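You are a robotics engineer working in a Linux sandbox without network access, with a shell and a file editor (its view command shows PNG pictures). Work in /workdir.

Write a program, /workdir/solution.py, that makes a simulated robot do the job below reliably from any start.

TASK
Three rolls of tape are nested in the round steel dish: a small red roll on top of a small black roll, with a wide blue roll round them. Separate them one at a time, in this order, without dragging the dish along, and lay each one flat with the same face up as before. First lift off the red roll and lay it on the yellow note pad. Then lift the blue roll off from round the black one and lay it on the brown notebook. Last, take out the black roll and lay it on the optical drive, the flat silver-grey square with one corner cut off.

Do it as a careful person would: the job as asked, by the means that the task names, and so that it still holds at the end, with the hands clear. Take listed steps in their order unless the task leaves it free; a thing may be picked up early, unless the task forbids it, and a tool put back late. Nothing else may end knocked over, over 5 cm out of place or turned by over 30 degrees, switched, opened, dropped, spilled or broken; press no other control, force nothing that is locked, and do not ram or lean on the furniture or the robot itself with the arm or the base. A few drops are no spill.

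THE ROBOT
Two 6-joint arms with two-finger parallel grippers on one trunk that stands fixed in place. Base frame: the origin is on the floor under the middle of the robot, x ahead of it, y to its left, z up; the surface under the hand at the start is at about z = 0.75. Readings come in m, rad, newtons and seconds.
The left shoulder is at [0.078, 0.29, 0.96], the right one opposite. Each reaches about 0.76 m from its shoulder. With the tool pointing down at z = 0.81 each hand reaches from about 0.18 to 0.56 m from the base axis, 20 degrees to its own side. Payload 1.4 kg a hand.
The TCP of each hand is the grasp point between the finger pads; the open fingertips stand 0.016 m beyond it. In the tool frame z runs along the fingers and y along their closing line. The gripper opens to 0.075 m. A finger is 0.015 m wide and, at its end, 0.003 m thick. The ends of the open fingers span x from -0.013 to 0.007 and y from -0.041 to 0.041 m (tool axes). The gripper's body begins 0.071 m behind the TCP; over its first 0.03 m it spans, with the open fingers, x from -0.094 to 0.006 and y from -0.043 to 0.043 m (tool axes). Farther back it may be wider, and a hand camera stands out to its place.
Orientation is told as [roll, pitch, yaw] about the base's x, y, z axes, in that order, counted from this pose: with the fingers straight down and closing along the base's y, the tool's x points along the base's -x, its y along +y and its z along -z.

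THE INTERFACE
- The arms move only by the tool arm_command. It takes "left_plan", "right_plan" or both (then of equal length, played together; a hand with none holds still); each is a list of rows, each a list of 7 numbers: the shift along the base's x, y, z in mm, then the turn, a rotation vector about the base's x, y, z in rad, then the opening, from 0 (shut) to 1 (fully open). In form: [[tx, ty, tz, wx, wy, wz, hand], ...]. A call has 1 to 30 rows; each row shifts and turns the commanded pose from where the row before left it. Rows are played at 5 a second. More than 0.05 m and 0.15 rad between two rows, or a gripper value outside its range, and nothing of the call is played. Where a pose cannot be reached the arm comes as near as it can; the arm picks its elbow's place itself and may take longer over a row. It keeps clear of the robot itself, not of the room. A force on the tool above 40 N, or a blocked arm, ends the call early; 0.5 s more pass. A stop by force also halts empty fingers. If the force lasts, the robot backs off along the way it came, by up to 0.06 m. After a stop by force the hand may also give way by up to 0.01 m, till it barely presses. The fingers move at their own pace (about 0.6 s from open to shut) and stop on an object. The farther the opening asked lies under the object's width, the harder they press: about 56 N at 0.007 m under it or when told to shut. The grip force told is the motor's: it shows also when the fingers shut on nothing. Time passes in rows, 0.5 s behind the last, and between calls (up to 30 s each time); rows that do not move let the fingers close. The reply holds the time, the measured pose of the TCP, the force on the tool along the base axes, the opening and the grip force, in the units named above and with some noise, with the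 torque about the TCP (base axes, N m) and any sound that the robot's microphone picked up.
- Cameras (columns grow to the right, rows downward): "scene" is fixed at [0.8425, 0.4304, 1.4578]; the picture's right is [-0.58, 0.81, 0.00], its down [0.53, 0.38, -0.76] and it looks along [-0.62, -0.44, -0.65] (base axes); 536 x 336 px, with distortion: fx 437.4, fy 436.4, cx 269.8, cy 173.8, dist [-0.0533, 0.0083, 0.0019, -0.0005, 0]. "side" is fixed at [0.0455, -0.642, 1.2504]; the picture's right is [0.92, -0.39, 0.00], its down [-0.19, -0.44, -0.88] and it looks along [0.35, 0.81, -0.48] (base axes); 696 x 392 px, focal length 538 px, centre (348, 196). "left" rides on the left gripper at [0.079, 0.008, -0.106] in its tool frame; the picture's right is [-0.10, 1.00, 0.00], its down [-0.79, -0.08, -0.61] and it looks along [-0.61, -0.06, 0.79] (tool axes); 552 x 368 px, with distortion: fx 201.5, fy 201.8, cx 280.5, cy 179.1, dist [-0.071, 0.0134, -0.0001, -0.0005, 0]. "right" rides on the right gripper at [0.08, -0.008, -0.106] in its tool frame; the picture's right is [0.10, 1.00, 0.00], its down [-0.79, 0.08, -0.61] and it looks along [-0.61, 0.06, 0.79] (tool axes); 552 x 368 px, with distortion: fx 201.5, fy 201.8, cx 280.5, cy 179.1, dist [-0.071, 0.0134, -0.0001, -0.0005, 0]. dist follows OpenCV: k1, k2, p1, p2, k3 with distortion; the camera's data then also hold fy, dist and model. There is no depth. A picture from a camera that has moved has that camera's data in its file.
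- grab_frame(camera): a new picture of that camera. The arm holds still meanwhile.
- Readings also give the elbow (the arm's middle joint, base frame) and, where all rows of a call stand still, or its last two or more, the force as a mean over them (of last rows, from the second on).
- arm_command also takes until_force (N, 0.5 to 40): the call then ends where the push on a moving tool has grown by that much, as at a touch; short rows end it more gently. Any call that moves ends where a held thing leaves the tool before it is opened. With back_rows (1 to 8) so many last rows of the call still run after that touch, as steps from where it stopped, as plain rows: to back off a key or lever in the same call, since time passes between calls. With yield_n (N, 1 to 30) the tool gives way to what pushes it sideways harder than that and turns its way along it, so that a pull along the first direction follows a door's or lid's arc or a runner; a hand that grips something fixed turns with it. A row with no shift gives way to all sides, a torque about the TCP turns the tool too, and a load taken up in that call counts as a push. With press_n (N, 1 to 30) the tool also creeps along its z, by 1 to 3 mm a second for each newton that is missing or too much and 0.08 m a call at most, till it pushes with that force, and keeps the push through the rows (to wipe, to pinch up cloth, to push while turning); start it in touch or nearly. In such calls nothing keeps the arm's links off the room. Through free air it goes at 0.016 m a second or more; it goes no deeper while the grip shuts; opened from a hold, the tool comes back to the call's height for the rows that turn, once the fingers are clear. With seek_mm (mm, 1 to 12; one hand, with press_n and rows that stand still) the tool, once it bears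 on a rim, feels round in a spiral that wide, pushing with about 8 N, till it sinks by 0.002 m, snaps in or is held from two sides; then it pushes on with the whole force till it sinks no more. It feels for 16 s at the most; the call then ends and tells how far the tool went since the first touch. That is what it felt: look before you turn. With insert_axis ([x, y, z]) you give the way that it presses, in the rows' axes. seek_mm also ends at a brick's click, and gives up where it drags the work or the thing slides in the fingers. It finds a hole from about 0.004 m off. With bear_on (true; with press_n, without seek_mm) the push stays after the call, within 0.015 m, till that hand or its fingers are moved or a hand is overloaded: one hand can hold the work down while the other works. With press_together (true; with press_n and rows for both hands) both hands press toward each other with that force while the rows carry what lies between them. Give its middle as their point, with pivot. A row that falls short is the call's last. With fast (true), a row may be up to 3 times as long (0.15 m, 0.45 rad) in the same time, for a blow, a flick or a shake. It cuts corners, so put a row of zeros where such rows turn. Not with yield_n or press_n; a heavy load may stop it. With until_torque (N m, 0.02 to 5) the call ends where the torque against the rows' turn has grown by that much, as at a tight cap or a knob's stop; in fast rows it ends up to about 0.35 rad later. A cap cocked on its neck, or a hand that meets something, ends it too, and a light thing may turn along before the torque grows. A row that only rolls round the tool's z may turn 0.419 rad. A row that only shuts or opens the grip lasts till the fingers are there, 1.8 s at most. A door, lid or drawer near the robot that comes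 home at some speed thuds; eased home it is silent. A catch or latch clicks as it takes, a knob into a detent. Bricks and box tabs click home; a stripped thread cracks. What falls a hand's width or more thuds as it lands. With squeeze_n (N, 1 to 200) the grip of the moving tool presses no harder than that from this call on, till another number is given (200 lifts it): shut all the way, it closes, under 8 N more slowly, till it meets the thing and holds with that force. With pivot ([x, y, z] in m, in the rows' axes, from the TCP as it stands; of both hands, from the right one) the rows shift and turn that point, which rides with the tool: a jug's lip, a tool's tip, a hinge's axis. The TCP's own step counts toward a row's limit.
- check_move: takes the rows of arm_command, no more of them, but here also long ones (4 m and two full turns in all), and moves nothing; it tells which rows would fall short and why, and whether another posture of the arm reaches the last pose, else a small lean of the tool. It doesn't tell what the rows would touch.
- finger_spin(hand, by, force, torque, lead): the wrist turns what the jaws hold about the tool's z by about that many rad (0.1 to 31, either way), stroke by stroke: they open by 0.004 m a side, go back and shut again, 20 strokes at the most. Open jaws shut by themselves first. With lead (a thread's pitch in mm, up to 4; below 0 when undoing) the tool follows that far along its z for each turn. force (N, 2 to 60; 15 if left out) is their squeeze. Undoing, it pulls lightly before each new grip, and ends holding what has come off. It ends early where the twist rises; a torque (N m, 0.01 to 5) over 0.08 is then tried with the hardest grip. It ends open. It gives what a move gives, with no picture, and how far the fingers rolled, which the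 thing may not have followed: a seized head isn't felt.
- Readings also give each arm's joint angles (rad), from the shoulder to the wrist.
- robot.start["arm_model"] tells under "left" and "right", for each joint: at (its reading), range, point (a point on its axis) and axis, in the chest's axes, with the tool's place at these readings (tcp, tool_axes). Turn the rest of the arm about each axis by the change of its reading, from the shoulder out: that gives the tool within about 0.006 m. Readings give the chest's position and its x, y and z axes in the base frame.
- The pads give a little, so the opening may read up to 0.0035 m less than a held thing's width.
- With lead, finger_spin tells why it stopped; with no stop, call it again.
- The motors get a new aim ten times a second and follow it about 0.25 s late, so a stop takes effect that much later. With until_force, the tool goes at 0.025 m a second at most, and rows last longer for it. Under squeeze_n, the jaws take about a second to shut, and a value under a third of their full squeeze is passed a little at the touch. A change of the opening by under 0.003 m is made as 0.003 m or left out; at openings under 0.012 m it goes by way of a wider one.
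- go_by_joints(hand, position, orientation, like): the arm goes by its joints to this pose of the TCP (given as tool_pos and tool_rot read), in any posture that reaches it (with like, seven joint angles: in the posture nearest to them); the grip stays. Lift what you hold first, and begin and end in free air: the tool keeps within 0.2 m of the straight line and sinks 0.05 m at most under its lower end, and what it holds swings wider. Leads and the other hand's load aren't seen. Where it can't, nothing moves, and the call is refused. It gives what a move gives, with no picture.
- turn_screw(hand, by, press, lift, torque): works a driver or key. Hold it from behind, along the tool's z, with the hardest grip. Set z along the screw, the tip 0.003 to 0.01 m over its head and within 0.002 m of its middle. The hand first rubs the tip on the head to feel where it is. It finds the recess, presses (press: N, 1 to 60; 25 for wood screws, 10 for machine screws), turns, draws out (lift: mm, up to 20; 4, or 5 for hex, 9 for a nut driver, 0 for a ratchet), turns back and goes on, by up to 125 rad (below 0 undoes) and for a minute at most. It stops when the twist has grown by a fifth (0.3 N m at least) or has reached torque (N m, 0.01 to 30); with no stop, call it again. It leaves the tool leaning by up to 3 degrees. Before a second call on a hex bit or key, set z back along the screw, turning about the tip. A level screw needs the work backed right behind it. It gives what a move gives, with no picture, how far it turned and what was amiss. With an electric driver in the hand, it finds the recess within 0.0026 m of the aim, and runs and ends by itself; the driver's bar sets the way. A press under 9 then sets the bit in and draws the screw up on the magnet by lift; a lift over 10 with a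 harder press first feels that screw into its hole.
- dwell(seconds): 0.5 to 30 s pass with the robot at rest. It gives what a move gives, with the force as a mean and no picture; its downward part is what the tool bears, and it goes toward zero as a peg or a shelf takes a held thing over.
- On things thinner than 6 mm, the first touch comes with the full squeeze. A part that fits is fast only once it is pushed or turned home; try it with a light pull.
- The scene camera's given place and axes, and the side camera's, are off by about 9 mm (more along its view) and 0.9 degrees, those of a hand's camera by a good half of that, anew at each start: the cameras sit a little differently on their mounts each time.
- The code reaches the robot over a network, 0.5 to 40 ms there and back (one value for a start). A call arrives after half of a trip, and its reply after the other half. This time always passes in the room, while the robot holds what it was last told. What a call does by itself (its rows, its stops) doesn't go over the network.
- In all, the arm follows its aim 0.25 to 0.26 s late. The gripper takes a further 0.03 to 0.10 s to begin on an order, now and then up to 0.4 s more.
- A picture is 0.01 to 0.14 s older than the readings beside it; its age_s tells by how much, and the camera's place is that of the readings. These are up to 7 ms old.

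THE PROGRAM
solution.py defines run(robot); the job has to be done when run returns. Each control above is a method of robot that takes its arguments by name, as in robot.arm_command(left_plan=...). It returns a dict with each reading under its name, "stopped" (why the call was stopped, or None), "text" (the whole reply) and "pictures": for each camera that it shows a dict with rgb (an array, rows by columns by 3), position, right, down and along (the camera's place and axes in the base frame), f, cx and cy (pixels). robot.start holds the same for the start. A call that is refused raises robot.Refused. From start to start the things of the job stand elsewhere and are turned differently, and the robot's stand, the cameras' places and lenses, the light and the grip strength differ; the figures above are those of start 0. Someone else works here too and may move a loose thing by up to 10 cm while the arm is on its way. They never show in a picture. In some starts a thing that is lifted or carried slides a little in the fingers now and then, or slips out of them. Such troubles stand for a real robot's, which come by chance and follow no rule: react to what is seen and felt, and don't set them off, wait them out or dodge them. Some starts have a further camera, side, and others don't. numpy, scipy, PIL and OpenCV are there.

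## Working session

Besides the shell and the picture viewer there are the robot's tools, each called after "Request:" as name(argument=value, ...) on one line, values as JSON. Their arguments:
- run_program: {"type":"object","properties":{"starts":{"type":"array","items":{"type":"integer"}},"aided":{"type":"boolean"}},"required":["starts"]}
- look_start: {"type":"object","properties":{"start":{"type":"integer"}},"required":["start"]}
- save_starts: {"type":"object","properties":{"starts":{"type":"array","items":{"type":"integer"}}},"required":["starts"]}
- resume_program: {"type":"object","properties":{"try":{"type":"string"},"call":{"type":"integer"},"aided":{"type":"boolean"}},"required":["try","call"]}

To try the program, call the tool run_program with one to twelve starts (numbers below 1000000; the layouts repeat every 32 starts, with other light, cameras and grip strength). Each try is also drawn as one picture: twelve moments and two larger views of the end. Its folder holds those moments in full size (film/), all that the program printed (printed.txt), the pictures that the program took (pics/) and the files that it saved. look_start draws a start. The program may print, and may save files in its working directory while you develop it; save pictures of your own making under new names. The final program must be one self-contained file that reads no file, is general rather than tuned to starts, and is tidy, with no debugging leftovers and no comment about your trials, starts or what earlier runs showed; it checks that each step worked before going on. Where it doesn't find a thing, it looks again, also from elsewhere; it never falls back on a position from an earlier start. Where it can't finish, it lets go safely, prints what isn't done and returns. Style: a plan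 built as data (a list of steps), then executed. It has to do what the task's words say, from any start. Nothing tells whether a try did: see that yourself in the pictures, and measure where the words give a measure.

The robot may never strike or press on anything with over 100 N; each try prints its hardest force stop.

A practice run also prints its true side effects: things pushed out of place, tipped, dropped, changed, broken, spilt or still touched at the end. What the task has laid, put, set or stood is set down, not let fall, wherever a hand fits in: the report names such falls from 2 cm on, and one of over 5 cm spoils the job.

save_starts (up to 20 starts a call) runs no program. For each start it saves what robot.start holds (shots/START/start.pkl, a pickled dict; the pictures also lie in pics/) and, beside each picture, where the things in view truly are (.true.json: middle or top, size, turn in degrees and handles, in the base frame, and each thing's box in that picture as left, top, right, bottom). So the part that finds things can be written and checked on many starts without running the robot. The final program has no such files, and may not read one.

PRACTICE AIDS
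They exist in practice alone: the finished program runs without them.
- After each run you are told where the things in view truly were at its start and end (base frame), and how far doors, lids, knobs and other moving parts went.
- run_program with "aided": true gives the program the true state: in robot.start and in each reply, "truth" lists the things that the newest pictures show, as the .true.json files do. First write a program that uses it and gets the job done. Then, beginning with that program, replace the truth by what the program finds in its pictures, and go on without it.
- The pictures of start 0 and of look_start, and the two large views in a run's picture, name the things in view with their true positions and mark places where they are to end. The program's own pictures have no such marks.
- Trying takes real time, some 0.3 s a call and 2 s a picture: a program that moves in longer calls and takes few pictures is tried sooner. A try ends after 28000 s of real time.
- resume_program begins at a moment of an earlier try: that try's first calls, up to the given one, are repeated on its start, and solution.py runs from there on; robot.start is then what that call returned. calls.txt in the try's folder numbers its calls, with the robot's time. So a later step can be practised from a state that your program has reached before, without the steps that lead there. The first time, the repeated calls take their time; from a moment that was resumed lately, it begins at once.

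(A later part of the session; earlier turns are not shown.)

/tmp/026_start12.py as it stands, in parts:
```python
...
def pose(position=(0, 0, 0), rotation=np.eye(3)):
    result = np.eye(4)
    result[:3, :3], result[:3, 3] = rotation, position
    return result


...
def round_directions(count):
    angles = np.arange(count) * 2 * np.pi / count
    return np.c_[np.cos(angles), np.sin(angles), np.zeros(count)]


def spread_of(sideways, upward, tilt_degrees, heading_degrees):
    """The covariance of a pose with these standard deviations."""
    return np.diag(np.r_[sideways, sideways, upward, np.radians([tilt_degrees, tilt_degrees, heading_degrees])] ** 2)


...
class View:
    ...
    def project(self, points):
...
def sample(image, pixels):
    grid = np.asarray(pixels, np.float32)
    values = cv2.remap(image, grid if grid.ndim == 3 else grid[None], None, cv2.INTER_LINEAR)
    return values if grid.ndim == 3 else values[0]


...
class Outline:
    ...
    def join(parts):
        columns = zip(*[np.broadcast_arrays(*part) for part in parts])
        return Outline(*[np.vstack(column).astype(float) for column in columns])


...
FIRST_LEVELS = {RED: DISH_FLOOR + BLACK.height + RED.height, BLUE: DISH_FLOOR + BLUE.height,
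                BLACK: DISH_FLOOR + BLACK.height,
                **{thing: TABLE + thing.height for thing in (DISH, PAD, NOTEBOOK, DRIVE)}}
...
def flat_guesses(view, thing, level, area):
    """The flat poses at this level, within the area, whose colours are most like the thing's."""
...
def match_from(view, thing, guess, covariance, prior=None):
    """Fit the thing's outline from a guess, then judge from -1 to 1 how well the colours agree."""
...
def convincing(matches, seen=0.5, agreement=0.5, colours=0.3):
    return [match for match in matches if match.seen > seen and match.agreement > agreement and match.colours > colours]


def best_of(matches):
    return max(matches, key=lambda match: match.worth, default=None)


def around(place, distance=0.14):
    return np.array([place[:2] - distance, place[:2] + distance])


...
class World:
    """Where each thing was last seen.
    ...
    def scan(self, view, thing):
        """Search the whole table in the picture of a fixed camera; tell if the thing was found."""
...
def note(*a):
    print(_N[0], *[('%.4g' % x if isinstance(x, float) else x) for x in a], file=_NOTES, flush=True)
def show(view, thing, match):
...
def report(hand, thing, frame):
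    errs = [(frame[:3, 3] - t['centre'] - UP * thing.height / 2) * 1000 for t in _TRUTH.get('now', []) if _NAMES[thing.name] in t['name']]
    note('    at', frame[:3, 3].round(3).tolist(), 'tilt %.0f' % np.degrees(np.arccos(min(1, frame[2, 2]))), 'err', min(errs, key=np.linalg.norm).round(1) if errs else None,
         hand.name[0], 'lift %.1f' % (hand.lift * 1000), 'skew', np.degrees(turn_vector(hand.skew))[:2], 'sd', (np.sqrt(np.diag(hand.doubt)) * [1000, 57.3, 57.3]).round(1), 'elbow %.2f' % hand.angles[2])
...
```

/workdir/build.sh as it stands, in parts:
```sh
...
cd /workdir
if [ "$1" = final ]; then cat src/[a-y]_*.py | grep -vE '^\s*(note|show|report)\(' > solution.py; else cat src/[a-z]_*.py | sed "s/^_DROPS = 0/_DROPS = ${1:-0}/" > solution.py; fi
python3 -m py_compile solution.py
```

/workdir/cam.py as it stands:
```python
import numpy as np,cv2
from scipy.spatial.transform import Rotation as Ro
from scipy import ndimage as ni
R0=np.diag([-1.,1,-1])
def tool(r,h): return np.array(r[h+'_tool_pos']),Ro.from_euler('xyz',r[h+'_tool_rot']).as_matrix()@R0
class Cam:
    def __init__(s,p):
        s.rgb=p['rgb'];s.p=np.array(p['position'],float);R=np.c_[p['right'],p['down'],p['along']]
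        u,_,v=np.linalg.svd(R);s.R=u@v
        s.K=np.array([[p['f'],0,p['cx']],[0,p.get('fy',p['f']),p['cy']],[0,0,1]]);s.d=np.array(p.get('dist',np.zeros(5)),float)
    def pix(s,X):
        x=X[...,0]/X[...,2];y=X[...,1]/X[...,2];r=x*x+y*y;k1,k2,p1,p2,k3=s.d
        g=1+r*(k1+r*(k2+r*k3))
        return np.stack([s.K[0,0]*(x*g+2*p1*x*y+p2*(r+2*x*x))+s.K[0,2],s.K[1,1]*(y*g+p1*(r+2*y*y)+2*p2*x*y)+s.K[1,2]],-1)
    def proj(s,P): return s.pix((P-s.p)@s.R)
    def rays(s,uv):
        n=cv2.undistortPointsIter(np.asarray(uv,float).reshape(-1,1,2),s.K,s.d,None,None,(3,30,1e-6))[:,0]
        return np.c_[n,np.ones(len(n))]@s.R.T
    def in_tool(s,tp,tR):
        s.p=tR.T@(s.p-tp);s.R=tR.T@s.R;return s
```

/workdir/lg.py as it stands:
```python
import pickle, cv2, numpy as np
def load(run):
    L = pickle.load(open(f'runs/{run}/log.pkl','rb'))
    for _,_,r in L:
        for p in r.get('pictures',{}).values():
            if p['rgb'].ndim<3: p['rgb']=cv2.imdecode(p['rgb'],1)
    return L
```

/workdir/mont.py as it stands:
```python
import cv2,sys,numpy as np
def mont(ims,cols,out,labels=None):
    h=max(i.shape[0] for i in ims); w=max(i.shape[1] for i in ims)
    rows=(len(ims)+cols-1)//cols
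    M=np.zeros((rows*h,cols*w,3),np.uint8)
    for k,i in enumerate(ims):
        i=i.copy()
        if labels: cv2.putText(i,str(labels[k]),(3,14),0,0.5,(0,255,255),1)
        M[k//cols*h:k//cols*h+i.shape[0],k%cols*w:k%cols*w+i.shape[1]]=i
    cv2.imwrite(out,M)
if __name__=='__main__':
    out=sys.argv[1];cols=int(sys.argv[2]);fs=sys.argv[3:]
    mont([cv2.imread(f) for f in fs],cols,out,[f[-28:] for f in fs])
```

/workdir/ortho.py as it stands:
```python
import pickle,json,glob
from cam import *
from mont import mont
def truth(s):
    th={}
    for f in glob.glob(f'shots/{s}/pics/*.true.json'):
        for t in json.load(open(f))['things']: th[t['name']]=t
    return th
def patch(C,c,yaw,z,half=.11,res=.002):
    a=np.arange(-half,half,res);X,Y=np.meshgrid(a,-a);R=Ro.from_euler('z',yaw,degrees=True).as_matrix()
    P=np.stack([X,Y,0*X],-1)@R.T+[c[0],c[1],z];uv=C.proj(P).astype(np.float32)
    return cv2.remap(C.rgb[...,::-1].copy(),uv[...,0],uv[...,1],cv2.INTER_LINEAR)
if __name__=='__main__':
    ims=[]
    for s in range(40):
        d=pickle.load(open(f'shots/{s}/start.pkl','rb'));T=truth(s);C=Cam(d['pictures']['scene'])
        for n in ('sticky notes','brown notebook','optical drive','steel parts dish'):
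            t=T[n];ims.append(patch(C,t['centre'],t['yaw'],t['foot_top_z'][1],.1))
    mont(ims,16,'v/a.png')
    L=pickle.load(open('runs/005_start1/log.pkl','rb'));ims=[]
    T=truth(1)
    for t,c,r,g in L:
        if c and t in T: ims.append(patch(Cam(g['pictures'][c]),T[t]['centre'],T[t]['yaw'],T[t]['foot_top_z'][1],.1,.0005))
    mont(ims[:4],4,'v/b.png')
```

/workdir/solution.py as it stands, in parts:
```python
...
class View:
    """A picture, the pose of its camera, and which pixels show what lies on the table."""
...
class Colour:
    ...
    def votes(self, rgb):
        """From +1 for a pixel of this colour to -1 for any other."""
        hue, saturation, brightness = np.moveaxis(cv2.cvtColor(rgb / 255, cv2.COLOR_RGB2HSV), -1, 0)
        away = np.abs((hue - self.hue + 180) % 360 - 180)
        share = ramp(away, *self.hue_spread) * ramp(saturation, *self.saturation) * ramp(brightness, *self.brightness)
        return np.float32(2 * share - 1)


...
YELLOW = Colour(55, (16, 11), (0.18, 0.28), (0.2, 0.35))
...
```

Request:
run_program(starts=[592012,736021], aided=true)

```text
start 592012: the program ran to its end; ended at 232 s after 154 calls; force stops 0; side effects: none; picture: runs/037_start592012/film.png
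truly, at the start (base frame, m): insulating tape middle [0.511, -0.09, 0.792], turned -90.0 degrees; sticky notes middle [0.483, -0.318, 0.755], turned 80.0 degrees; masking tape middle [0.511, -0.09, 0.776], turned -90.0 degrees; brown notebook middle [0.681, -0.09, 0.753], turned 0.0 degrees; insulating tape middle [0.511, -0.09, 0.773], turned -90.0 degrees; optical drive middle [0.643, 0.116, 0.756], turned 36.0 degrees; steel parts dish middle [0.511, -0.09, 0.771], turned -90.0 degrees; brown notebook cover middle [0.681, -0.09, 0.758], turned to -0.0 degrees (shut 0.0, open 180.0)
truly, at the end (base frame, m): insulating tape middle [0.484, -0.319, 0.769], turned -114.0 degrees; sticky notes middle [0.483, -0.318, 0.755], turned 80.0 degrees; masking tape middle [0.675, -0.087, 0.771], turned -84.0 degrees; brown notebook middle [0.681, -0.09, 0.753], turned 0.0 degrees; insulating tape middle [0.646, 0.116, 0.772], turned -67.0 degrees; optical drive middle [0.643, 0.116, 0.756], turned 36.0 degrees
truly, parts that move: brown notebook cover turns from 0 (shut) to 180 (open) degrees: -0 at the start, -0 to -0 on the way, -0 at the end; green notebook cover turns from 0 (shut) to 180 (open) degrees: -0 at the start, -0 to -0 on the way, -0 at the end

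start 736021: the program ran to its end; ended at 402 s after 259 calls; force stops 0; side effects: none; picture: runs/037_start736021/film.png
truly, at the start (base frame, m): insulating tape middle [0.45, 0.182, 0.792], turned -90.0 degrees; sticky notes middle [0.444, -0.057, 0.755], turned -178.0 degrees; masking tape middle [0.45, 0.182, 0.776], turned -90.0 degrees; brown notebook middle [0.611, 0.241, 0.753], turned -173.0 degrees; insulating tape middle [0.45, 0.182, 0.773], turned -90.0 degrees; optical drive middle [0.455, 0.481, 0.756], turned 17.0 degrees; steel parts dish middle [0.45, 0.182, 0.771], turned -90.0 degrees; brown notebook cover middle [0.611, 0.241, 0.758], turned to -0.0 degrees (shut 0.0, open 180.0)
truly, at the end (base frame, m): insulating tape middle [0.445, -0.059, 0.769], turned -116.0 degrees; sticky notes middle [0.444, -0.057, 0.755], turned -178.0 degrees; masking tape middle [0.61, 0.241, 0.771], turned -66.0 degrees; brown notebook middle [0.611, 0.241, 0.753], turned -173.0 degrees; insulating tape middle [0.458, 0.482, 0.772], turned -48.0 degrees; optical drive middle [0.455, 0.481, 0.756], turned 17.0 degrees
truly, parts that move: brown notebook cover turns from 0 (shut) to 180 (open) degrees: -0 at the start, -0 to -0 on the way, -0 at the end; laptop lid turns from 0 (shut) to 130 (open) degrees: -0 at the start, -0 to -0 on the way, -0 at the end; battery lock slider slides from 0 (shut) to 6 (open) mm: 0 at the start, 0 to 0 on the way, 0 at the end; green notebook cover turns from 0 (shut) to 180 (open) degrees: -0 at the start, -0 to -0 on the way, -0 at the end
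```

```bash
cd /workdir && grep -v '    at' runs/037_start736021/notes.txt | cut -c1-170 | sed -n 1,135p
```

```text
5 calib left 0.9666 [-3.5   3.58  3.84 -4.42 -4.99 -1.6 ]
10 calib right 0.9358 [ -1.9   -0.9    1.35 -11.3    2.02  -2.49]
11   see red roll [1.   0.82 0.83]
11   see blue roll [1.   0.76 0.79]
11   see yellow note pad [1.   0.5  0.62]
11   see brown notebook [1.   0.83 0.69]
11   see optical drive [1.   0.92 0.93]
13   see red roll [0.57 0.92 0.93]
13   see blue roll [0.33 0.93 1.  ]
13   see steel dish [0.51 0.91 0.67]
13   see yellow note pad None
13   see brown notebook [1.   0.93 0.91]
15   see red roll [1.   0.9  0.96]
15   see blue roll [0.69 0.87 1.  ]
15   see steel dish [0.72 0.9  0.61]
15   see yellow note pad None
15   see brown notebook [0.94 0.95 0.89]
17   see red roll [0.58 0.89 0.96]
17   see blue roll [0.36 0.92 1.  ]
17   see steel dish [0.51 0.94 0.59]
17   see yellow note pad None
17   see brown notebook [0.94 0.96 0.89]
17   see optical drive [0.35 0.99 1.  ]
19   see steel dish [0.36 0.99 0.66]
19   see yellow note pad None
19   see brown notebook [0.98 0.95 0.88]
19   see optical drive [0.82 0.98 1.  ]
21   see red roll [1.   0.89 0.88]
21   see blue roll [0.73 0.89 0.98]
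21   see steel dish [0.96 0.72 0.67]
21   see yellow note pad None
21   see brown notebook [0.49 0.98 0.88]
24   see yellow note pad [1.   0.5  0.63]
26   see red roll [0.64 0.9  0.95]
26   see blue roll [0.36 0.94 1.  ]
26   see steel dish [0.53 0.89 0.63]
26   see yellow note pad None
26   see brown notebook [0.98 0.94 0.9 ]
28   see red roll [1.   0.88 0.98]
28   see blue roll [0.66 0.87 0.98]
28   see steel dish [0.68 0.86 0.64]
28   see yellow note pad None
28   see brown notebook [0.94 0.96 0.89]
30   see red roll [0.53 0.89 0.98]
30   see blue roll [0.34 0.93 1.  ]
30   see steel dish [0.5  0.93 0.59]
30   see yellow note pad None
30   see brown notebook [0.94 0.95 0.89]
30   see optical drive [0.32 1.   1.  ]
32   see steel dish [0.35 0.99 0.68]
32   see yellow note pad None
32   see brown notebook [1.   0.97 0.88]
32   see optical drive [0.78 0.99 1.  ]
34   see red roll [1.   0.9  0.87]
34   see blue roll [0.73 0.9  0.98]
34   see steel dish [0.96 0.75 0.68]
34   see yellow note pad None
34   see brown notebook [0.49 0.97 0.88]
38   see yellow note pad None
40   see yellow note pad None
42   see yellow note pad None
44   see yellow note pad [0.76 0.61 0.66]
47   see red roll [1.   0.87 0.85]
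47   see blue roll [0.71 0.87 0.9 ]
47   see steel dish [0.93 0.87 0.67]
47   see yellow note pad None
47   see brown notebook [0.7  0.95 0.9 ]
47   see optical drive [0.4  0.99 1.  ]
47 on red roll [ -0.11 159.13  42.  ]
47 grip red roll left side 0 lean 30 swing 0 depth 0.012 cost 6.781
50   see red roll [1.   0.92 0.81]
52   see red roll [1.   0.9  0.86]
52 miss [ 1.   -2.48 -0.58]
54   see red roll [1.   0.91 0.86]
54 miss [ 0.28 -0.63  0.34]
55 down [0.54 1.01 1.16]
57   see red roll [0.97 0.83 0.87]
57 down [0.12 0.96 0.88]
59 shut 0.0589
60   see red roll [0.87 0.81 0.9 ]
60 held [-5.51 -0.22  3.45] [30.04 -0.04] 0.0589
63   see red roll [0.87 0.66 0.77]
63 held [-5.83 -0.22  3.53] [28.55  0.12] 0.0589
63   see yellow note pad None
63   see brown notebook [0.87 0.93 0.9 ]
65   see red roll [0.87 0.66 0.77]
65 held [-5.75 -0.23  3.48] [28.52  0.11] 0.0589
65   see black roll [0.64 0.97 0.98]
65   see blue roll [0.57 0.93 0.88]
65   see steel dish [0.43 0.61 0.56]
65   see yellow note pad None
65   see brown notebook [0.7  0.95 0.88]
67   see red roll [0.87 0.68 0.8 ]
67 held [-5.66 -0.26  3.44] [28.67  0.18] 0.0589
67   see yellow note pad None
67   see brown notebook [0.85 0.91 0.9 ]
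69   see red roll [0.86 0.68 0.78]
69 held [-5.39 -0.24  3.28] [28.73  0.07] 0.0589
69   see yellow note pad None
69   see brown notebook [0.73 0.86 0.91]
71   see red roll [0.87 0.72 0.87]
71 held [-5.62 -0.23  3.47] [29.14  0.05] 0.0589
71   see yellow note pad None
71   see brown notebook [0.72 0.87 0.85]
71 aside [0.56, 0.07, 0.769]
73   see red roll [0.87 0.66 0.77]
73 held [-5.9  -0.21  3.55] [28.44  0.12] 0.0589
75   see red roll [0.87 0.69 0.82]
75 held [-5.72 -0.2   3.49] [28.86 -0.17] 0.0589
80   see red roll [0.87 0.82 0.89]
80 held [-5.6  -0.23  3.44] [29.68  0.01] 0.0589
82   see red roll [0.87 0.85 0.89]
82 held [-5.59 -0.2   3.41] [29.73 -0.04] 0.0589
82 touch [ 2.4  -0.02  1.25]
88   see red roll [0.91 0.83 0.89]
88   see black roll [0.58 0.93 0.98]
88   see blue roll [0.54 0.91 1.  ]
88   see steel dish [0.53 0.97 0.64]
88   see yellow note pad None
88   see brown notebook [0.94 0.93 0.9 ]
90   see red roll [0.93 0.79 0.89]
90   see black roll [1.   0.89 0.94]
90   see blue roll [0.84 0.86 1.  ]
90   see steel dish [0.67 0.91 0.61]
90   see yellow note pad None
90   see brown notebook [0.94 0.94 0.89]
92   see red roll [1.   0.85 0.9 ]
92   see black roll [0.5  0.97 0.94]
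92   see blue roll [0.51 0.92 1.  ]
92   see steel dish [0.51 0.95 0.61]
92   see yellow note pad None
92   see brown notebook [0.94 0.96 0.88]
92   see optical drive [0.34 0.99 1.  ]
94   see red roll [0.95 0.94 0.92]
94   see steel dish [0.38 0.99 0.68]
```

```bash
cd /workdir && ls runs/036_start592012/pics | grep png | sed 's/.png//' | head -110 | tr '\n' ' '; echo; sed -n 50,175p runs/036_start592012/calls.txt | awk '{printf "%s:%s:%s ", $1,$2,substr($4,1,1)}'; echo; grep -E 'grip|held|seat|touch|shut' runs/037_start592012/notes.txt | cut -c1-150
```

```text
000_left 000_right 000_scene 000_side 004_left 006_left 010_right 012_right 013_scene 016_right 018_right 022_right 025_right 027_right 031_right 034_right 038_right 041_right 043_right 046_right 049_right 056_right 059_right 062_right 066_right 072_right 075_right 079_right 086_right 089_right 093_right 099_right 104_right 110_right 113_right 117_right 121_right 124_right 129_right 135_right 139_right 145_right 148_right 154_right 160_right 163_right 169_right 173_right 178_right 185_right 188_right 194_right 197_right 202_right 209_right 212_right 218_right 221_right 227_right 234_right 237_right 243_right 246_right 252_right 259_right 262_right 268_right 271_right 275_right 281_right 285_right 290_right 293_right 300_right 306_right 309_right 315_right 318_right 323_right 329_right 332_right 338_right 341_right 347_right 351_right 356_right 359_right 365_right 369_right 374_right 377_right 383_right 386_right 392_right 396_right 402_right 405_right 411_right 416_right 422_right 425_right 430_right 437_right 443_right 446_right 451_right 458_right 464_right 467_right 472_right 
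50:63.7:g 51:66.1:a 52:66.1:g 53:78.5:a 54:80.0:a 55:80.0:g 56:81.8:a 57:83.0:a 58:84.3:a 59:85.4:a 60:85.5:g 61:87.7:a 62:89.2:a 63:89.2:g 64:90.7:a 65:91.7:d 66:91.7:g 67:94.5:a 68:95.5:d 69:97.0:a 70:98.2:a 71:100.4:a 72:100.4:g 73:104.0:a 74:104.0:g 75:119.2:a 76:120.7:a 77:120.8:g 78:122.3:a 79:123.8:a 80:125.0:a 81:126.1:a 82:126.1:g 83:127.3:a 84:128.4:a 85:129.6:a 86:130.9:a 87:130.9:g 88:132.1:a 89:133.4:a 90:134.7:a 91:135.8:a 92:135.9:g 93:138.0:a 94:139.4:a 95:139.4:g 96:140.8:a 97:141.8:d 98:141.8:g 99:144.8:a 100:148.4:a 101:148.4:g 102:149.7:d 103:152.3:a 104:152.3:g 105:153.7:d 106:155.5:a 107:156.6:a 108:156.6:g 109:158.0:d 110:159.4:a 111:160.7:a 112:161.8:a 113:163.0:a 114:163.0:g 115:164.3:d 116:166.1:a 117:166.1:g 118:167.5:d 119:168.6:d 120:172.5:a 121:174.9:a 122:174.9:g 123:176.2:d 124:179.2:a 125:179.2:g 126:180.6:d 127:182.6:a 128:183.7:a 129:184.8:a 130:184.8:g 131:186.2:d 132:187.6:a 133:188.9:a 134:190.0:a 135:191.1:a 136:191.2:g 137:192.5:d 138:194.1:a 139:194.1:g 140:195.5:d 141:196.5:d 142:200.5:a 143:203.1:a 144:203.1:g 145:204.4:d 146:207.2:a 147:207.2:g 148:208.5:d 149:210.3:a 150:211.4:a 151:212.6:a 152:212.6:g 153:214.0:d 154:215.6:a 155:216.9:a 156:218.0:a 157:219.1:a 158:219.2:g 159:220.5:d 160:222.3:a 161:222.3:g 162:223.7:d 163:224.8:d 164:228.8:a 165:231.3:a 166:231.3:g 167:232.7:d 168:235.6:a 169:235.6:g 170:237.0:d 171:238.7:a 172:239.9:a 173:241.0:a 174:241.0:g 175:242.4:d 
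15 grip red roll right side 0 lean 15 swing 0 depth 0.012 cost 3.741
33 shut 0.0608
34 held [-6.16  0.2   4.02] [14.39  0.03] 0.0608
37 held [-5.41  0.23  4.03] [12.13 -0.1 ] 0.0601
37 seat [ 0.  0. 19.] 0
39 held [-5.19  0.28  3.8 ] [12.43 -0.09] 0.0601
41 held [-5.36  0.27  3.99] [12.26  0.01] 0.0601
45 held [-5.45  0.24  4.09] [12.21 -0.05] 0.0601
47 held [-5.29  0.29  3.87] [12.56 -0.02] 0.0601
47 touch [-0.31 -0.48  0.95]
58 grip blue roll right side 1 lean 45 swing 0 depth 0.015 cost 23.39
74 shut 0.0183
75 held [-4.8  46.35  1.34] [45.35  0.12] 0.0183
78 held [-4.39 46.24  1.52] [43.57  0.15] 0.0183
78 seat [-3.    2.65 25.  ] 1.862
80 held [-4.86 46.5   1.66] [43.4   0.25] 0.0183
85 held [-4.98 46.53  1.72] [43.51  0.2 ] 0.0183
90 held [-4.68 46.35  1.69] [43.6  0.2] 0.0183
92 held [-5.08 46.56  1.77] [43.55  0.19] 0.0183
92 touch [-0.65  1.53 -0.45]
103 grip black roll left side 0 lean 35 swing 0 depth 0.014 cost 9.571
106 grip black roll left side 0 lean 40 swing 0 depth 0.014 cost 10.95
121 shut 0.0601
122 held [-7.66  0.05  3.1 ] [39.46 -0.25] 0.0601
125 held [-8.23  0.03  3.24] [39.45 -0.17] 0.0601
125 seat [ 0.  0. 19.] 0
127 held [-8.26  0.04  3.25] [39.38 -0.14] 0.0601
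132 held [-7.62 -0.01  3.09] [39.73 -0.14] 0.0601
134 held [-8.07  0.07  3.21] [39.58 -0.11] 0.0601
136 held [-7.94  0.08  3.21] [39.44 -0.14] 0.0601
136 touch [2.61 0.15 0.5 ]
```

```bash
cd /workdir && python3 - <<'E'
import cv2
from mont import mont
names=['099','104','110','113','117','121','124','129','135','139','145','148']
ims=[cv2.imread(f'runs/036_start592012/pics/{n}_right.png') for n in names]
mont(ims,3,'v/m.png',names)
from lg import *
import types,sys
m=types.ModuleType('replay'); sys.modules['replay']=m; exec(open('/workdir/solution.py').read(),m.__dict__); S=m
L=load('037_start736021'); ims=[]
for n in (11,13,44):
    rgb=np.float32(list(L[n][2]['pictures'].values())[0]['rgb'])
    w=S.View(list(L[n][2]['pictures'].values())[0]).rgb
    ims+=[np.uint8(rgb[...,::-1]),np.uint8(np.clip(w[...,::-1],0,255)),cv2.cvtColor(np.uint8(127*(S.YELLOW.votes(w)+1)),cv2.COLOR_GRAY2BGR)]
mont(ims,3,'v/n.png')
E
```

```text
(no output)
```

View /workdir/v/m.png

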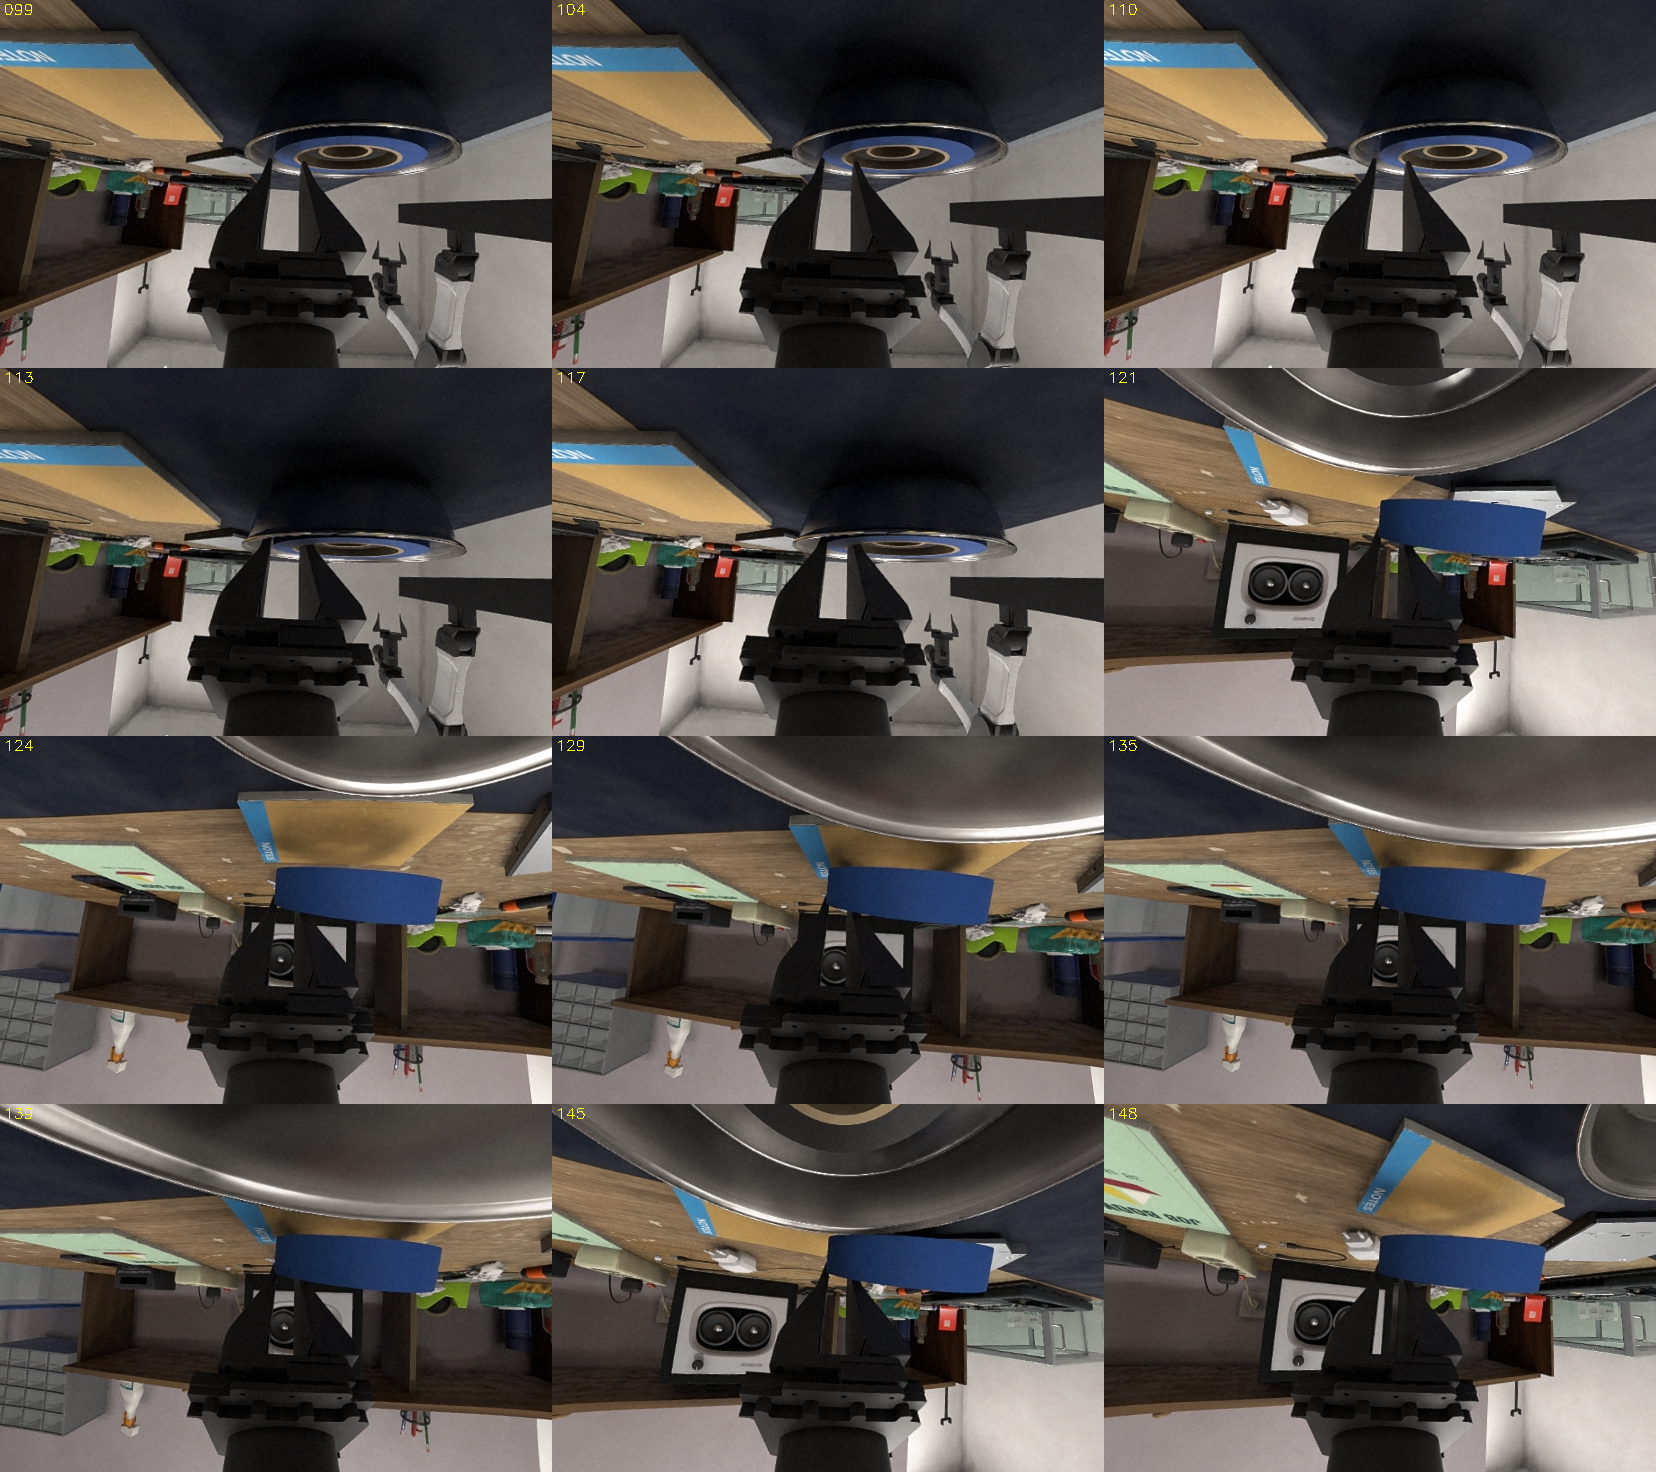

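View /workdir/v/n.png

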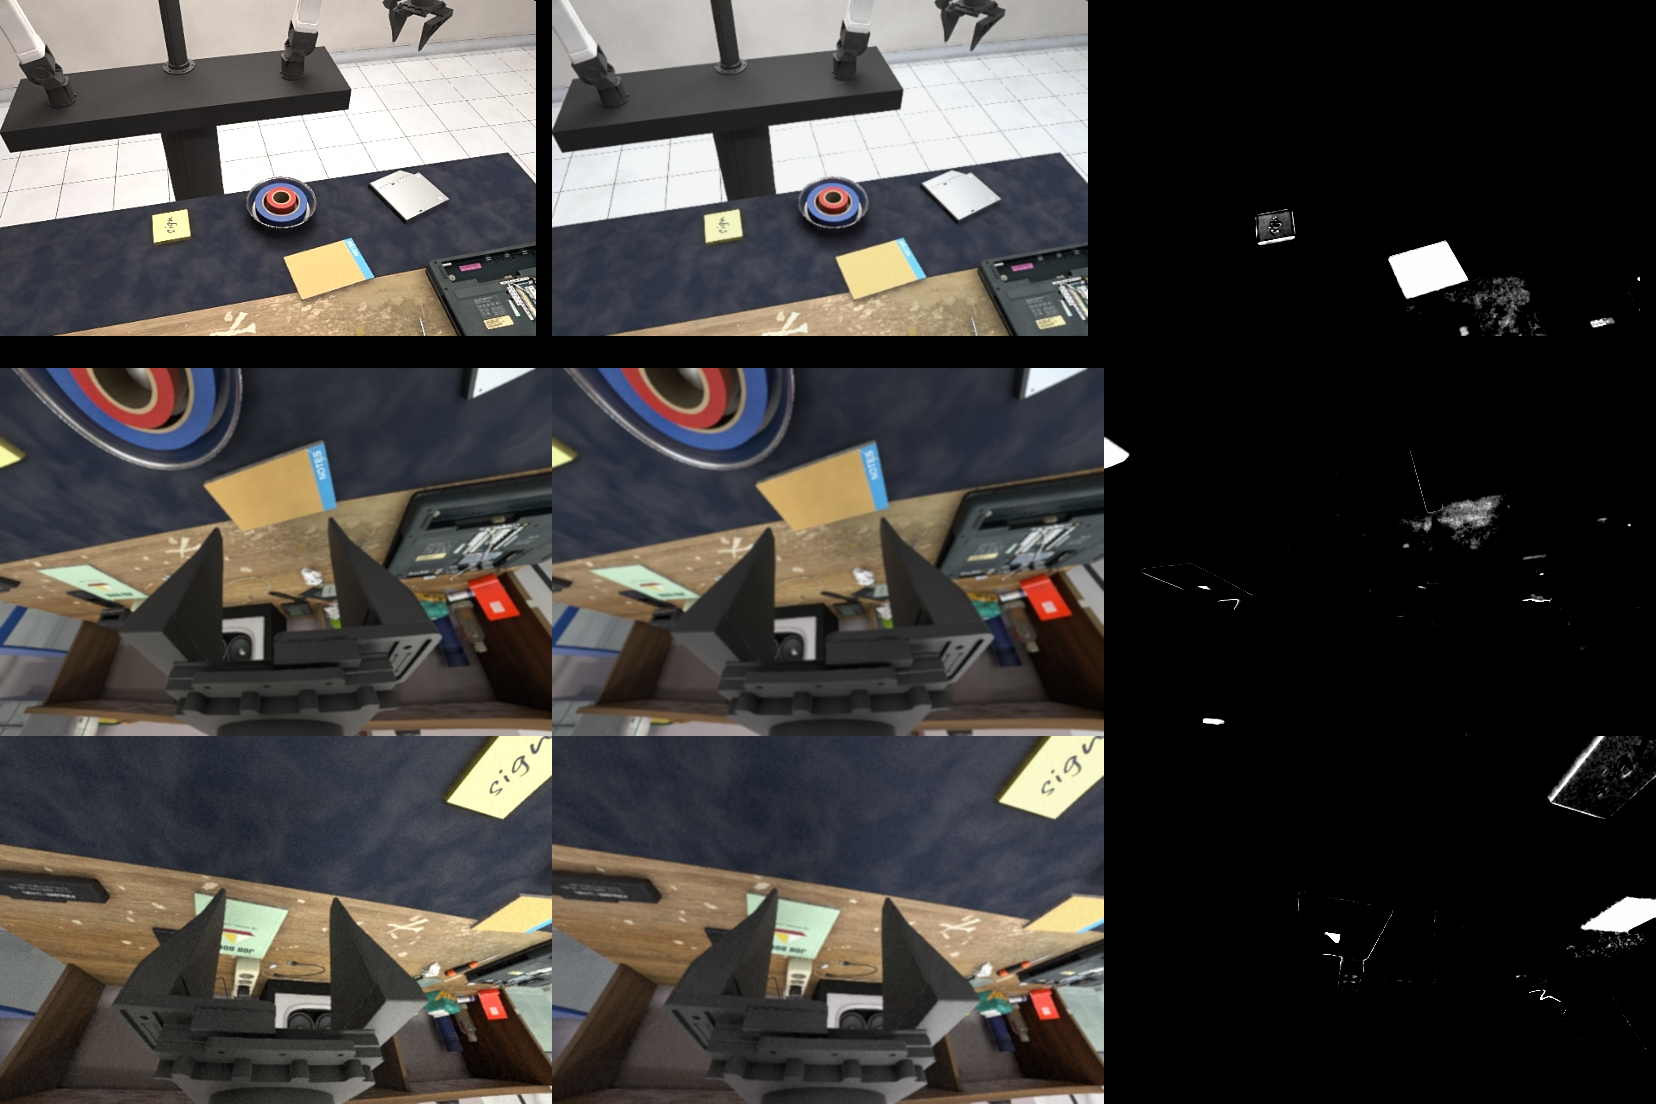

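Request:
save_starts(starts=[900000,900001,900002,900003,900004,900005,900006,900007,900008,900009,900010,900011,900012,900013,900014,900015,900016,900017,900018,900019])

```text
shots/900000: start.pkl, pics/000_scene.true.json, pics/000_right.true.json, pics/000_left.true.json, pics/000_side.true.json
shots/900001: start.pkl, pics/000_scene.true.json, pics/000_right.true.json, pics/000_left.true.json, pics/000_side.true.json
shots/900002: start.pkl, pics/000_scene.true.json, pics/000_right.true.json, pics/000_left.true.json, pics/000_side.true.json
shots/900003: start.pkl, pics/000_scene.true.json, pics/000_right.true.json, pics/000_left.true.json, pics/000_side.true.json
shots/900004: start.pkl, pics/000_scene.true.json, pics/000_right.true.json, pics/000_left.true.json, pics/000_side.true.json
shots/900005: start.pkl, pics/000_scene.true.json, pics/000_right.true.json, pics/000_left.true.json, pics/000_side.true.json
shots/900006: start.pkl, pics/000_scene.true.json, pics/000_right.true.json, pics/000_left.true.json, pics/000_side.true.json
shots/900007: start.pkl, pics/000_scene.true.json, pics/000_right.true.json, pics/000_left.true.json, pics/000_side.true.json
shots/900008: start.pkl, pics/000_scene.true.json, pics/000_right.true.json, pics/000_left.true.json, pics/000_side.true.json
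shots/900009: start.pkl, pics/000_scene.true.json, pics/000_right.true.json, pics/000_left.true.json, pics/000_side.true.json
shots/900010: start.pkl, pics/000_scene.true.json, pics/000_right.true.json, pics/000_left.true.json, pics/000_side.true.json
shots/900011: start.pkl, pics/000_scene.true.json, pics/000_right.true.json, pics/000_left.true.json, pics/000_side.true.json
shots/900012: start.pkl, pics/000_scene.true.json, pics/000_right.true.json, pics/000_left.true.json, pics/000_side.true.json
shots/900013: start.pkl, pics/000_scene.true.json, pics/000_right.true.json, pics/000_left.true.json, pics/000_side.true.json
shots/900014: start.pkl, pics/000_scene.true.json, pics/000_right.true.json, pics/000_left.true.json, pics/000_side.true.json
shots/900015: start.pkl, pics/000_scene.true.json, pics/000_right.true.json, pics/000_left.true.json, pics/000_side.true.json
shots/900016: start.pkl, pics/000_scene.true.json, pics/000_right.true.json, pics/000_left.true.json, pics/000_side.true.json
shots/900017: start.pkl, pics/000_scene.true.json, pics/000_right.true.json, pics/000_left.true.json, pics/000_side.true.json
shots/900018: start.pkl, pics/000_scene.true.json, pics/000_right.true.json, pics/000_left.true.json, pics/000_side.true.json
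shots/900019: start.pkl, pics/000_scene.true.json, pics/000_right.true.json, pics/000_left.true.json, pics/000_side.true.json
```

```bash
cd /workdir && grep -n -A8 'def truth' ortho.py; ls shots | tr '\n' ' '; cat ed.py
```

```text
4:def truth(s):
5-    th={}
6-    for f in glob.glob(f'shots/{s}/pics/*.true.json'):
7-        for t in json.load(open(f))['things']: th[t['name']]=t
8-    return th
9-def patch(C,c,yaw,z,half=.11,res=.002):
10-    a=np.arange(-half,half,res);X,Y=np.meshgrid(a,-a);R=Ro.from_euler('z',yaw,degrees=True).as_matrix()
11-    P=np.stack([X,Y,0*X],-1)@R.T+[c[0],c[1],z];uv=C.proj(P).astype(np.float32)
12-    return cv2.remap(C.rgb[...,::-1].copy(),uv[...,0],uv[...,1],cv2.INTER_LINEAR)
0 1 10 11 12 13 14 15 16 17 18 19 2 20 21 22 23 24 25 26 27 28 29 3 30 31 32 33 34 35 36 37 38 39 4 5 6 7 8 9 900000 900001 900002 900003 900004 900005 900006 900007 900008 900009 900010 900011 900012 900013 900014 900015 900016 900017 900018 900019 def sub(f,a,b,n=1):
    f='src/'+f; s=open(f).read(); assert s.count(a)==n,(f,a,s.count(a)); open(f,'w').write(s.replace(a,b))
def between(f,a,b,new):
    f='src/'+f; s=open(f).read(); i=s.index(a); j=s.index(b,i) if b else len(s); open(f,'w').write(s[:i]+new+s[j:])
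```

Request:
save_starts(starts=[900020,900021,900022,900023,900024,900025,900026,900027,900028,900029,900030,900031,900032,900033,900034,900035,900036,900037,900038,900039])

```text
shots/900020: start.pkl, pics/000_scene.true.json, pics/000_right.true.json, pics/000_left.true.json, pics/000_side.true.json
shots/900021: start.pkl, pics/000_scene.true.json, pics/000_right.true.json, pics/000_left.true.json, pics/000_side.true.json
shots/900022: start.pkl, pics/000_scene.true.json, pics/000_right.true.json, pics/000_left.true.json, pics/000_side.true.json
shots/900023: start.pkl, pics/000_scene.true.json, pics/000_right.true.json, pics/000_left.true.json, pics/000_side.true.json
shots/900024: start.pkl, pics/000_scene.true.json, pics/000_right.true.json, pics/000_left.true.json, pics/000_side.true.json
shots/900025: start.pkl, pics/000_scene.true.json, pics/000_right.true.json, pics/000_left.true.json, pics/000_side.true.json
shots/900026: start.pkl, pics/000_scene.true.json, pics/000_right.true.json, pics/000_left.true.json, pics/000_side.true.json
shots/900027: start.pkl, pics/000_scene.true.json, pics/000_right.true.json, pics/000_left.true.json, pics/000_side.true.json
shots/900028: start.pkl, pics/000_scene.true.json, pics/000_right.true.json, pics/000_left.true.json, pics/000_side.true.json
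shots/900029: start.pkl, pics/000_scene.true.json, pics/000_right.true.json, pics/000_left.true.json, pics/000_side.true.json
shots/900030: start.pkl, pics/000_scene.true.json, pics/000_right.true.json, pics/000_left.true.json, pics/000_side.true.json
shots/900031: start.pkl, pics/000_scene.true.json, pics/000_right.true.json, pics/000_left.true.json, pics/000_side.true.json
shots/900032: start.pkl, pics/000_scene.true.json, pics/000_right.true.json, pics/000_left.true.json, pics/000_side.true.json
shots/900033: start.pkl, pics/000_scene.true.json, pics/000_right.true.json, pics/000_left.true.json, pics/000_side.true.json
shots/900034: start.pkl, pics/000_scene.true.json, pics/000_right.true.json, pics/000_left.true.json, pics/000_side.true.json
shots/900035: start.pkl, pics/000_scene.true.json, pics/000_right.true.json, pics/000_left.true.json, pics/000_side.true.json
shots/900036: start.pkl, pics/000_scene.true.json, pics/000_right.true.json, pics/000_left.true.json, pics/000_side.true.json
shots/900037: start.pkl, pics/000_scene.true.json, pics/000_right.true.json, pics/000_left.true.json, pics/000_side.true.json
shots/900038: start.pkl, pics/000_scene.true.json, pics/000_right.true.json, pics/000_left.true.json, pics/000_side.true.json
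shots/900039: start.pkl, pics/000_scene.true.json, pics/000_right.true.json, pics/000_left.true.json, pics/000_side.true.json
```

Request:
save_starts(starts=[900040,900041,900042,900043,900044,900045,900046,900047,900048,900049,900050,900051,900052,900053,900054,900055,900056,900057,900058,900059])

```text
shots/900040: start.pkl, pics/000_scene.true.json, pics/000_right.true.json, pics/000_left.true.json, pics/000_side.true.json
shots/900041: start.pkl, pics/000_scene.true.json, pics/000_right.true.json, pics/000_left.true.json, pics/000_side.true.json
shots/900042: start.pkl, pics/000_scene.true.json, pics/000_right.true.json, pics/000_left.true.json, pics/000_side.true.json
shots/900043: start.pkl, pics/000_scene.true.json, pics/000_right.true.json, pics/000_left.true.json, pics/000_side.true.json
shots/900044: start.pkl, pics/000_scene.true.json, pics/000_right.true.json, pics/000_left.true.json, pics/000_side.true.json
shots/900045: start.pkl, pics/000_scene.true.json, pics/000_right.true.json, pics/000_left.true.json, pics/000_side.true.json
shots/900046: start.pkl, pics/000_scene.true.json, pics/000_right.true.json, pics/000_left.true.json, pics/000_side.true.json
shots/900047: start.pkl, pics/000_scene.true.json, pics/000_right.true.json, pics/000_left.true.json, pics/000_side.true.json
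shots/900048: start.pkl, pics/000_scene.true.json, pics/000_right.true.json, pics/000_left.true.json, pics/000_side.true.json
shots/900049: start.pkl, pics/000_scene.true.json, pics/000_right.true.json, pics/000_left.true.json, pics/000_side.true.json
shots/900050: start.pkl, pics/000_scene.true.json, pics/000_right.true.json, pics/000_left.true.json, pics/000_side.true.json
shots/900051: start.pkl, pics/000_scene.true.json, pics/000_right.true.json, pics/000_left.true.json, pics/000_side.true.json
shots/900052: start.pkl, pics/000_scene.true.json, pics/000_right.true.json, pics/000_left.true.json, pics/000_side.true.json
shots/900053: start.pkl, pics/000_scene.true.json, pics/000_right.true.json, pics/000_left.true.json, pics/000_side.true.json
shots/900054: start.pkl, pics/000_scene.true.json, pics/000_right.true.json, pics/000_left.true.json, pics/000_side.true.json
shots/900055: start.pkl, pics/000_scene.true.json, pics/000_right.true.json, pics/000_left.true.json, pics/000_side.true.json
shots/900056: start.pkl, pics/000_scene.true.json, pics/000_right.true.json, pics/000_left.true.json, pics/000_side.true.json
shots/900057: start.pkl, pics/000_scene.true.json, pics/000_right.true.json, pics/000_left.true.json, pics/000_side.true.json
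shots/900058: start.pkl, pics/000_scene.true.json, pics/000_right.true.json, pics/000_left.true.json, pics/000_side.true.json
shots/900059: start.pkl, pics/000_scene.true.json, pics/000_right.true.json, pics/000_left.true.json, pics/000_side.true.json
```

```bash
cd /workdir && cat > t_light.py <<'E'
# fixed-camera pictures under all lights seen so far: scan as the survey does, and list what is missed or misplaced
import pickle,glob,sys,json,types,numpy as np,cv2,os
from multiprocessing import Pool
from ortho import truth
m=types.ModuleType('replay'); sys.modules['replay']=m
exec(''.join(l for f in sorted(glob.glob('src/[a-y]_*.py')) for l in open(f) if not l.lstrip().startswith(('note(','show(','report('))),m.__dict__); S=m
names={S.RED:'masking tape',S.BLUE:'masking tape',S.NOTEBOOK:'brown notebook',S.DRIVE:'optical drive',S.PAD:'sticky notes'}
def files():
    F={}
    for d in sorted(glob.glob('shots/*'))+sorted(glob.glob('runs/*_start*')):
        s=int(d.split('/')[1].split('start')[-1])
        for cam in('scene','side'):
            f=[x for x in sorted(glob.glob(f'{d}/pics/0[01]?_{cam}.png'))]
            if f: F[s,cam]=f[-1]
    return [(s,cam,f) for (s,cam),f in sorted(F.items())]
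def pic(f):
    p=json.load(open(f[:-4]+'.json')); p['rgb']=cv2.imread(f)[...,::-1]; return p
def one(a):
    s,cam,f=a; T=truth(s%32); V=S.View(pic(f)); W=S.World(); out={}
    for th,n in names.items():
        got=[]; bo=S.best_of
        S.best_of=lambda ms:(got.append(bo(list(ms))),got[-1])[1]
        W.scan(V,th); S.best_of=bo; M=got[-1]
        out[th.name]=None if M is None else (M.seen,M.agreement,M.colours,np.linalg.norm(M.pose[:2,3]-T[n]['centre'][:2]))
    return out
if __name__=='__main__':
    cv2.setNumThreads(1); F=[f for f in files() if f[1] in sys.argv[1:]]; R=Pool(2).map(one,F,4); print(len(F))
    for th in names:
        good=np.array([r[th.name] for r in R if r[th.name] and r[th.name][3]<.07])
        print(th.name,len(good),'colours',np.percentile(good[:,2],[0,1,5,50]).round(2),'agree',np.percentile(good[:,1],[0,1,5,50]).round(2))
        for f,r in zip(F,R):
            x=r[th.name]
            if x is None or x[3]>.07: print('    ',f[2],x and np.round(x,2))
E
timeout 575 python3 t_light.py scene
```

```text
179
red roll 179 colours [0.62 0.69 0.75 0.84] agree [0.56 0.61 0.65 0.79]
blue roll 179 colours [0.53 0.56 0.69 0.83] agree [0.44 0.46 0.56 0.74]
brown notebook 178 colours [0.61 0.64 0.74 0.86] agree [0.59 0.61 0.66 0.9 ]
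     runs/016_start8/pics/013_scene.png [1.   0.49 0.35 0.12]
optical drive 179 colours [0.72 0.73 0.76 0.98] agree [0.46 0.5  0.55 0.85]
yellow note pad 176 colours [0.66 0.7  0.76 0.92] agree [0.49 0.5  0.51 0.74]
     runs/016_start8/pics/013_scene.png [1.   0.5  0.62 0.3 ]
     runs/032_start176009/pics/013_scene.png [1.   0.51 0.62 0.14]
     runs/037_start736021/pics/013_scene.png [1.   0.5  0.62 0.31]
```

```bash
cd /workdir && cat > t_light2.py <<'E'
from t_light import *
np.set_printoptions(precision=2,suppress=True,linewidth=170)
rows=[];ims=[]
for s,cam,f in files():
    T=truth(s%32); p=pic(f); V=S.View(p); W=S.World()
    if cam!='scene' and s<900000: continue
    # offset of the camera from the blue roll
    c=T['masking tape']['centre']; 
    M=S.best_of(S.convincing([S.match_from(V,S.RED,g,S.spread_of(.02,.001,.1,15)) for g in S.flat_guesses(V,S.RED,S.FIRST_LEVELS[S.RED],S.around(np.array(c),.06))]))
    if M is None: continue
    off=np.r_[M.pose[:2,3]-c[:2],0]; r=[]
    for n,z in(('sticky notes',.76),('brown notebook',.758)):
        pts=np.r_[T[n]['centre'][:2],z]+off+np.vstack([k*S.round_directions(16) for k in(.01,.018,.026)])
        col=np.median(S.sample(V.rgb,V.project(pts)),0); r.append(cv2.cvtColor(np.float32(col/255)[None,None],cv2.COLOR_RGB2HSV)[0,0])
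    rows.append((f,*r,V.rgb.max()/255))
rows.sort(key=lambda r:r[1][1])
for r in rows[:14]: print(r[0],r[1],r[2],'%.2f'%r[3])
P=np.array([r[1] for r in rows]);N=np.array([r[2] for r in rows]); print(len(rows))
for X in(P,N): print(np.percentile(X,[0,1,5,50,95,99,100],axis=0).T)
from mont import mont
mont([cv2.imread(r[0])[100:] for r in rows[:3]],3,'v/m.png')
E
timeout 570 python3 t_light2.py
```

```text
runs/037_start736021/pics/013_scene.png [60.7   0.21  0.96] [46.78  0.37  0.96] 0.96
runs/016_start8/pics/013_scene.png [61.31  0.22  0.94] [53.23  0.36  0.94] 0.95
runs/032_start176009/pics/013_scene.png [59.64  0.24  0.96] [46.    0.4   0.96] 0.96
shots/900055/pics/000_side.png [60.93  0.24  0.96] [49.63  0.39  0.96] 0.96
runs/032_start48001/pics/013_scene.png [59.88  0.29  0.97] [42.34  0.42  0.97] 0.97
runs/027_start14/pics/013_scene.png [59.87  0.3   0.91] [40.37  0.43  0.92] 0.92
runs/025_start1330/pics/013_scene.png [60.74  0.31  0.9 ] [39.21  0.44  0.87] 0.91
runs/025_start1033/pics/013_scene.png [60.29  0.32  0.95] [37.13  0.46  0.92] 0.97
runs/016_start1/pics/013_scene.png [59.7   0.32  0.95] [37.55  0.44  0.95] 0.96
runs/031_start2268/pics/013_scene.png [59.9   0.32  0.97] [38.42  0.44  0.98] 0.98
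runs/031_start2367/pics/013_scene.png [60.7   0.33  0.96] [39.53  0.47  0.91] 0.96
runs/031_start2070/pics/013_scene.png [57.27  0.33  0.98] [37.64  0.44  0.94] 0.99
runs/026_start9/pics/013_scene.png [58.56  0.33  0.93] [36.45  0.44  0.86] 0.96
runs/016_start13/pics/013_scene.png [59.93  0.33  0.96] [36.72  0.46  0.96] 0.97
239
[[50.67 50.92 51.18 52.89 59.7  60.73 61.31]
 [ 0.21  0.24  0.33  0.41  0.44  0.44  0.45]
 [ 0.65  0.67  0.72  0.87  0.96  0.98  0.99]]
[[36.05 36.22 36.45 37.32 38.77 46.48 53.23]
 [ 0.36  0.38  0.44  0.47  0.5   0.51  0.51]
 [ 0.64  0.67  0.71  0.82  0.93  0.97  0.98]]
```

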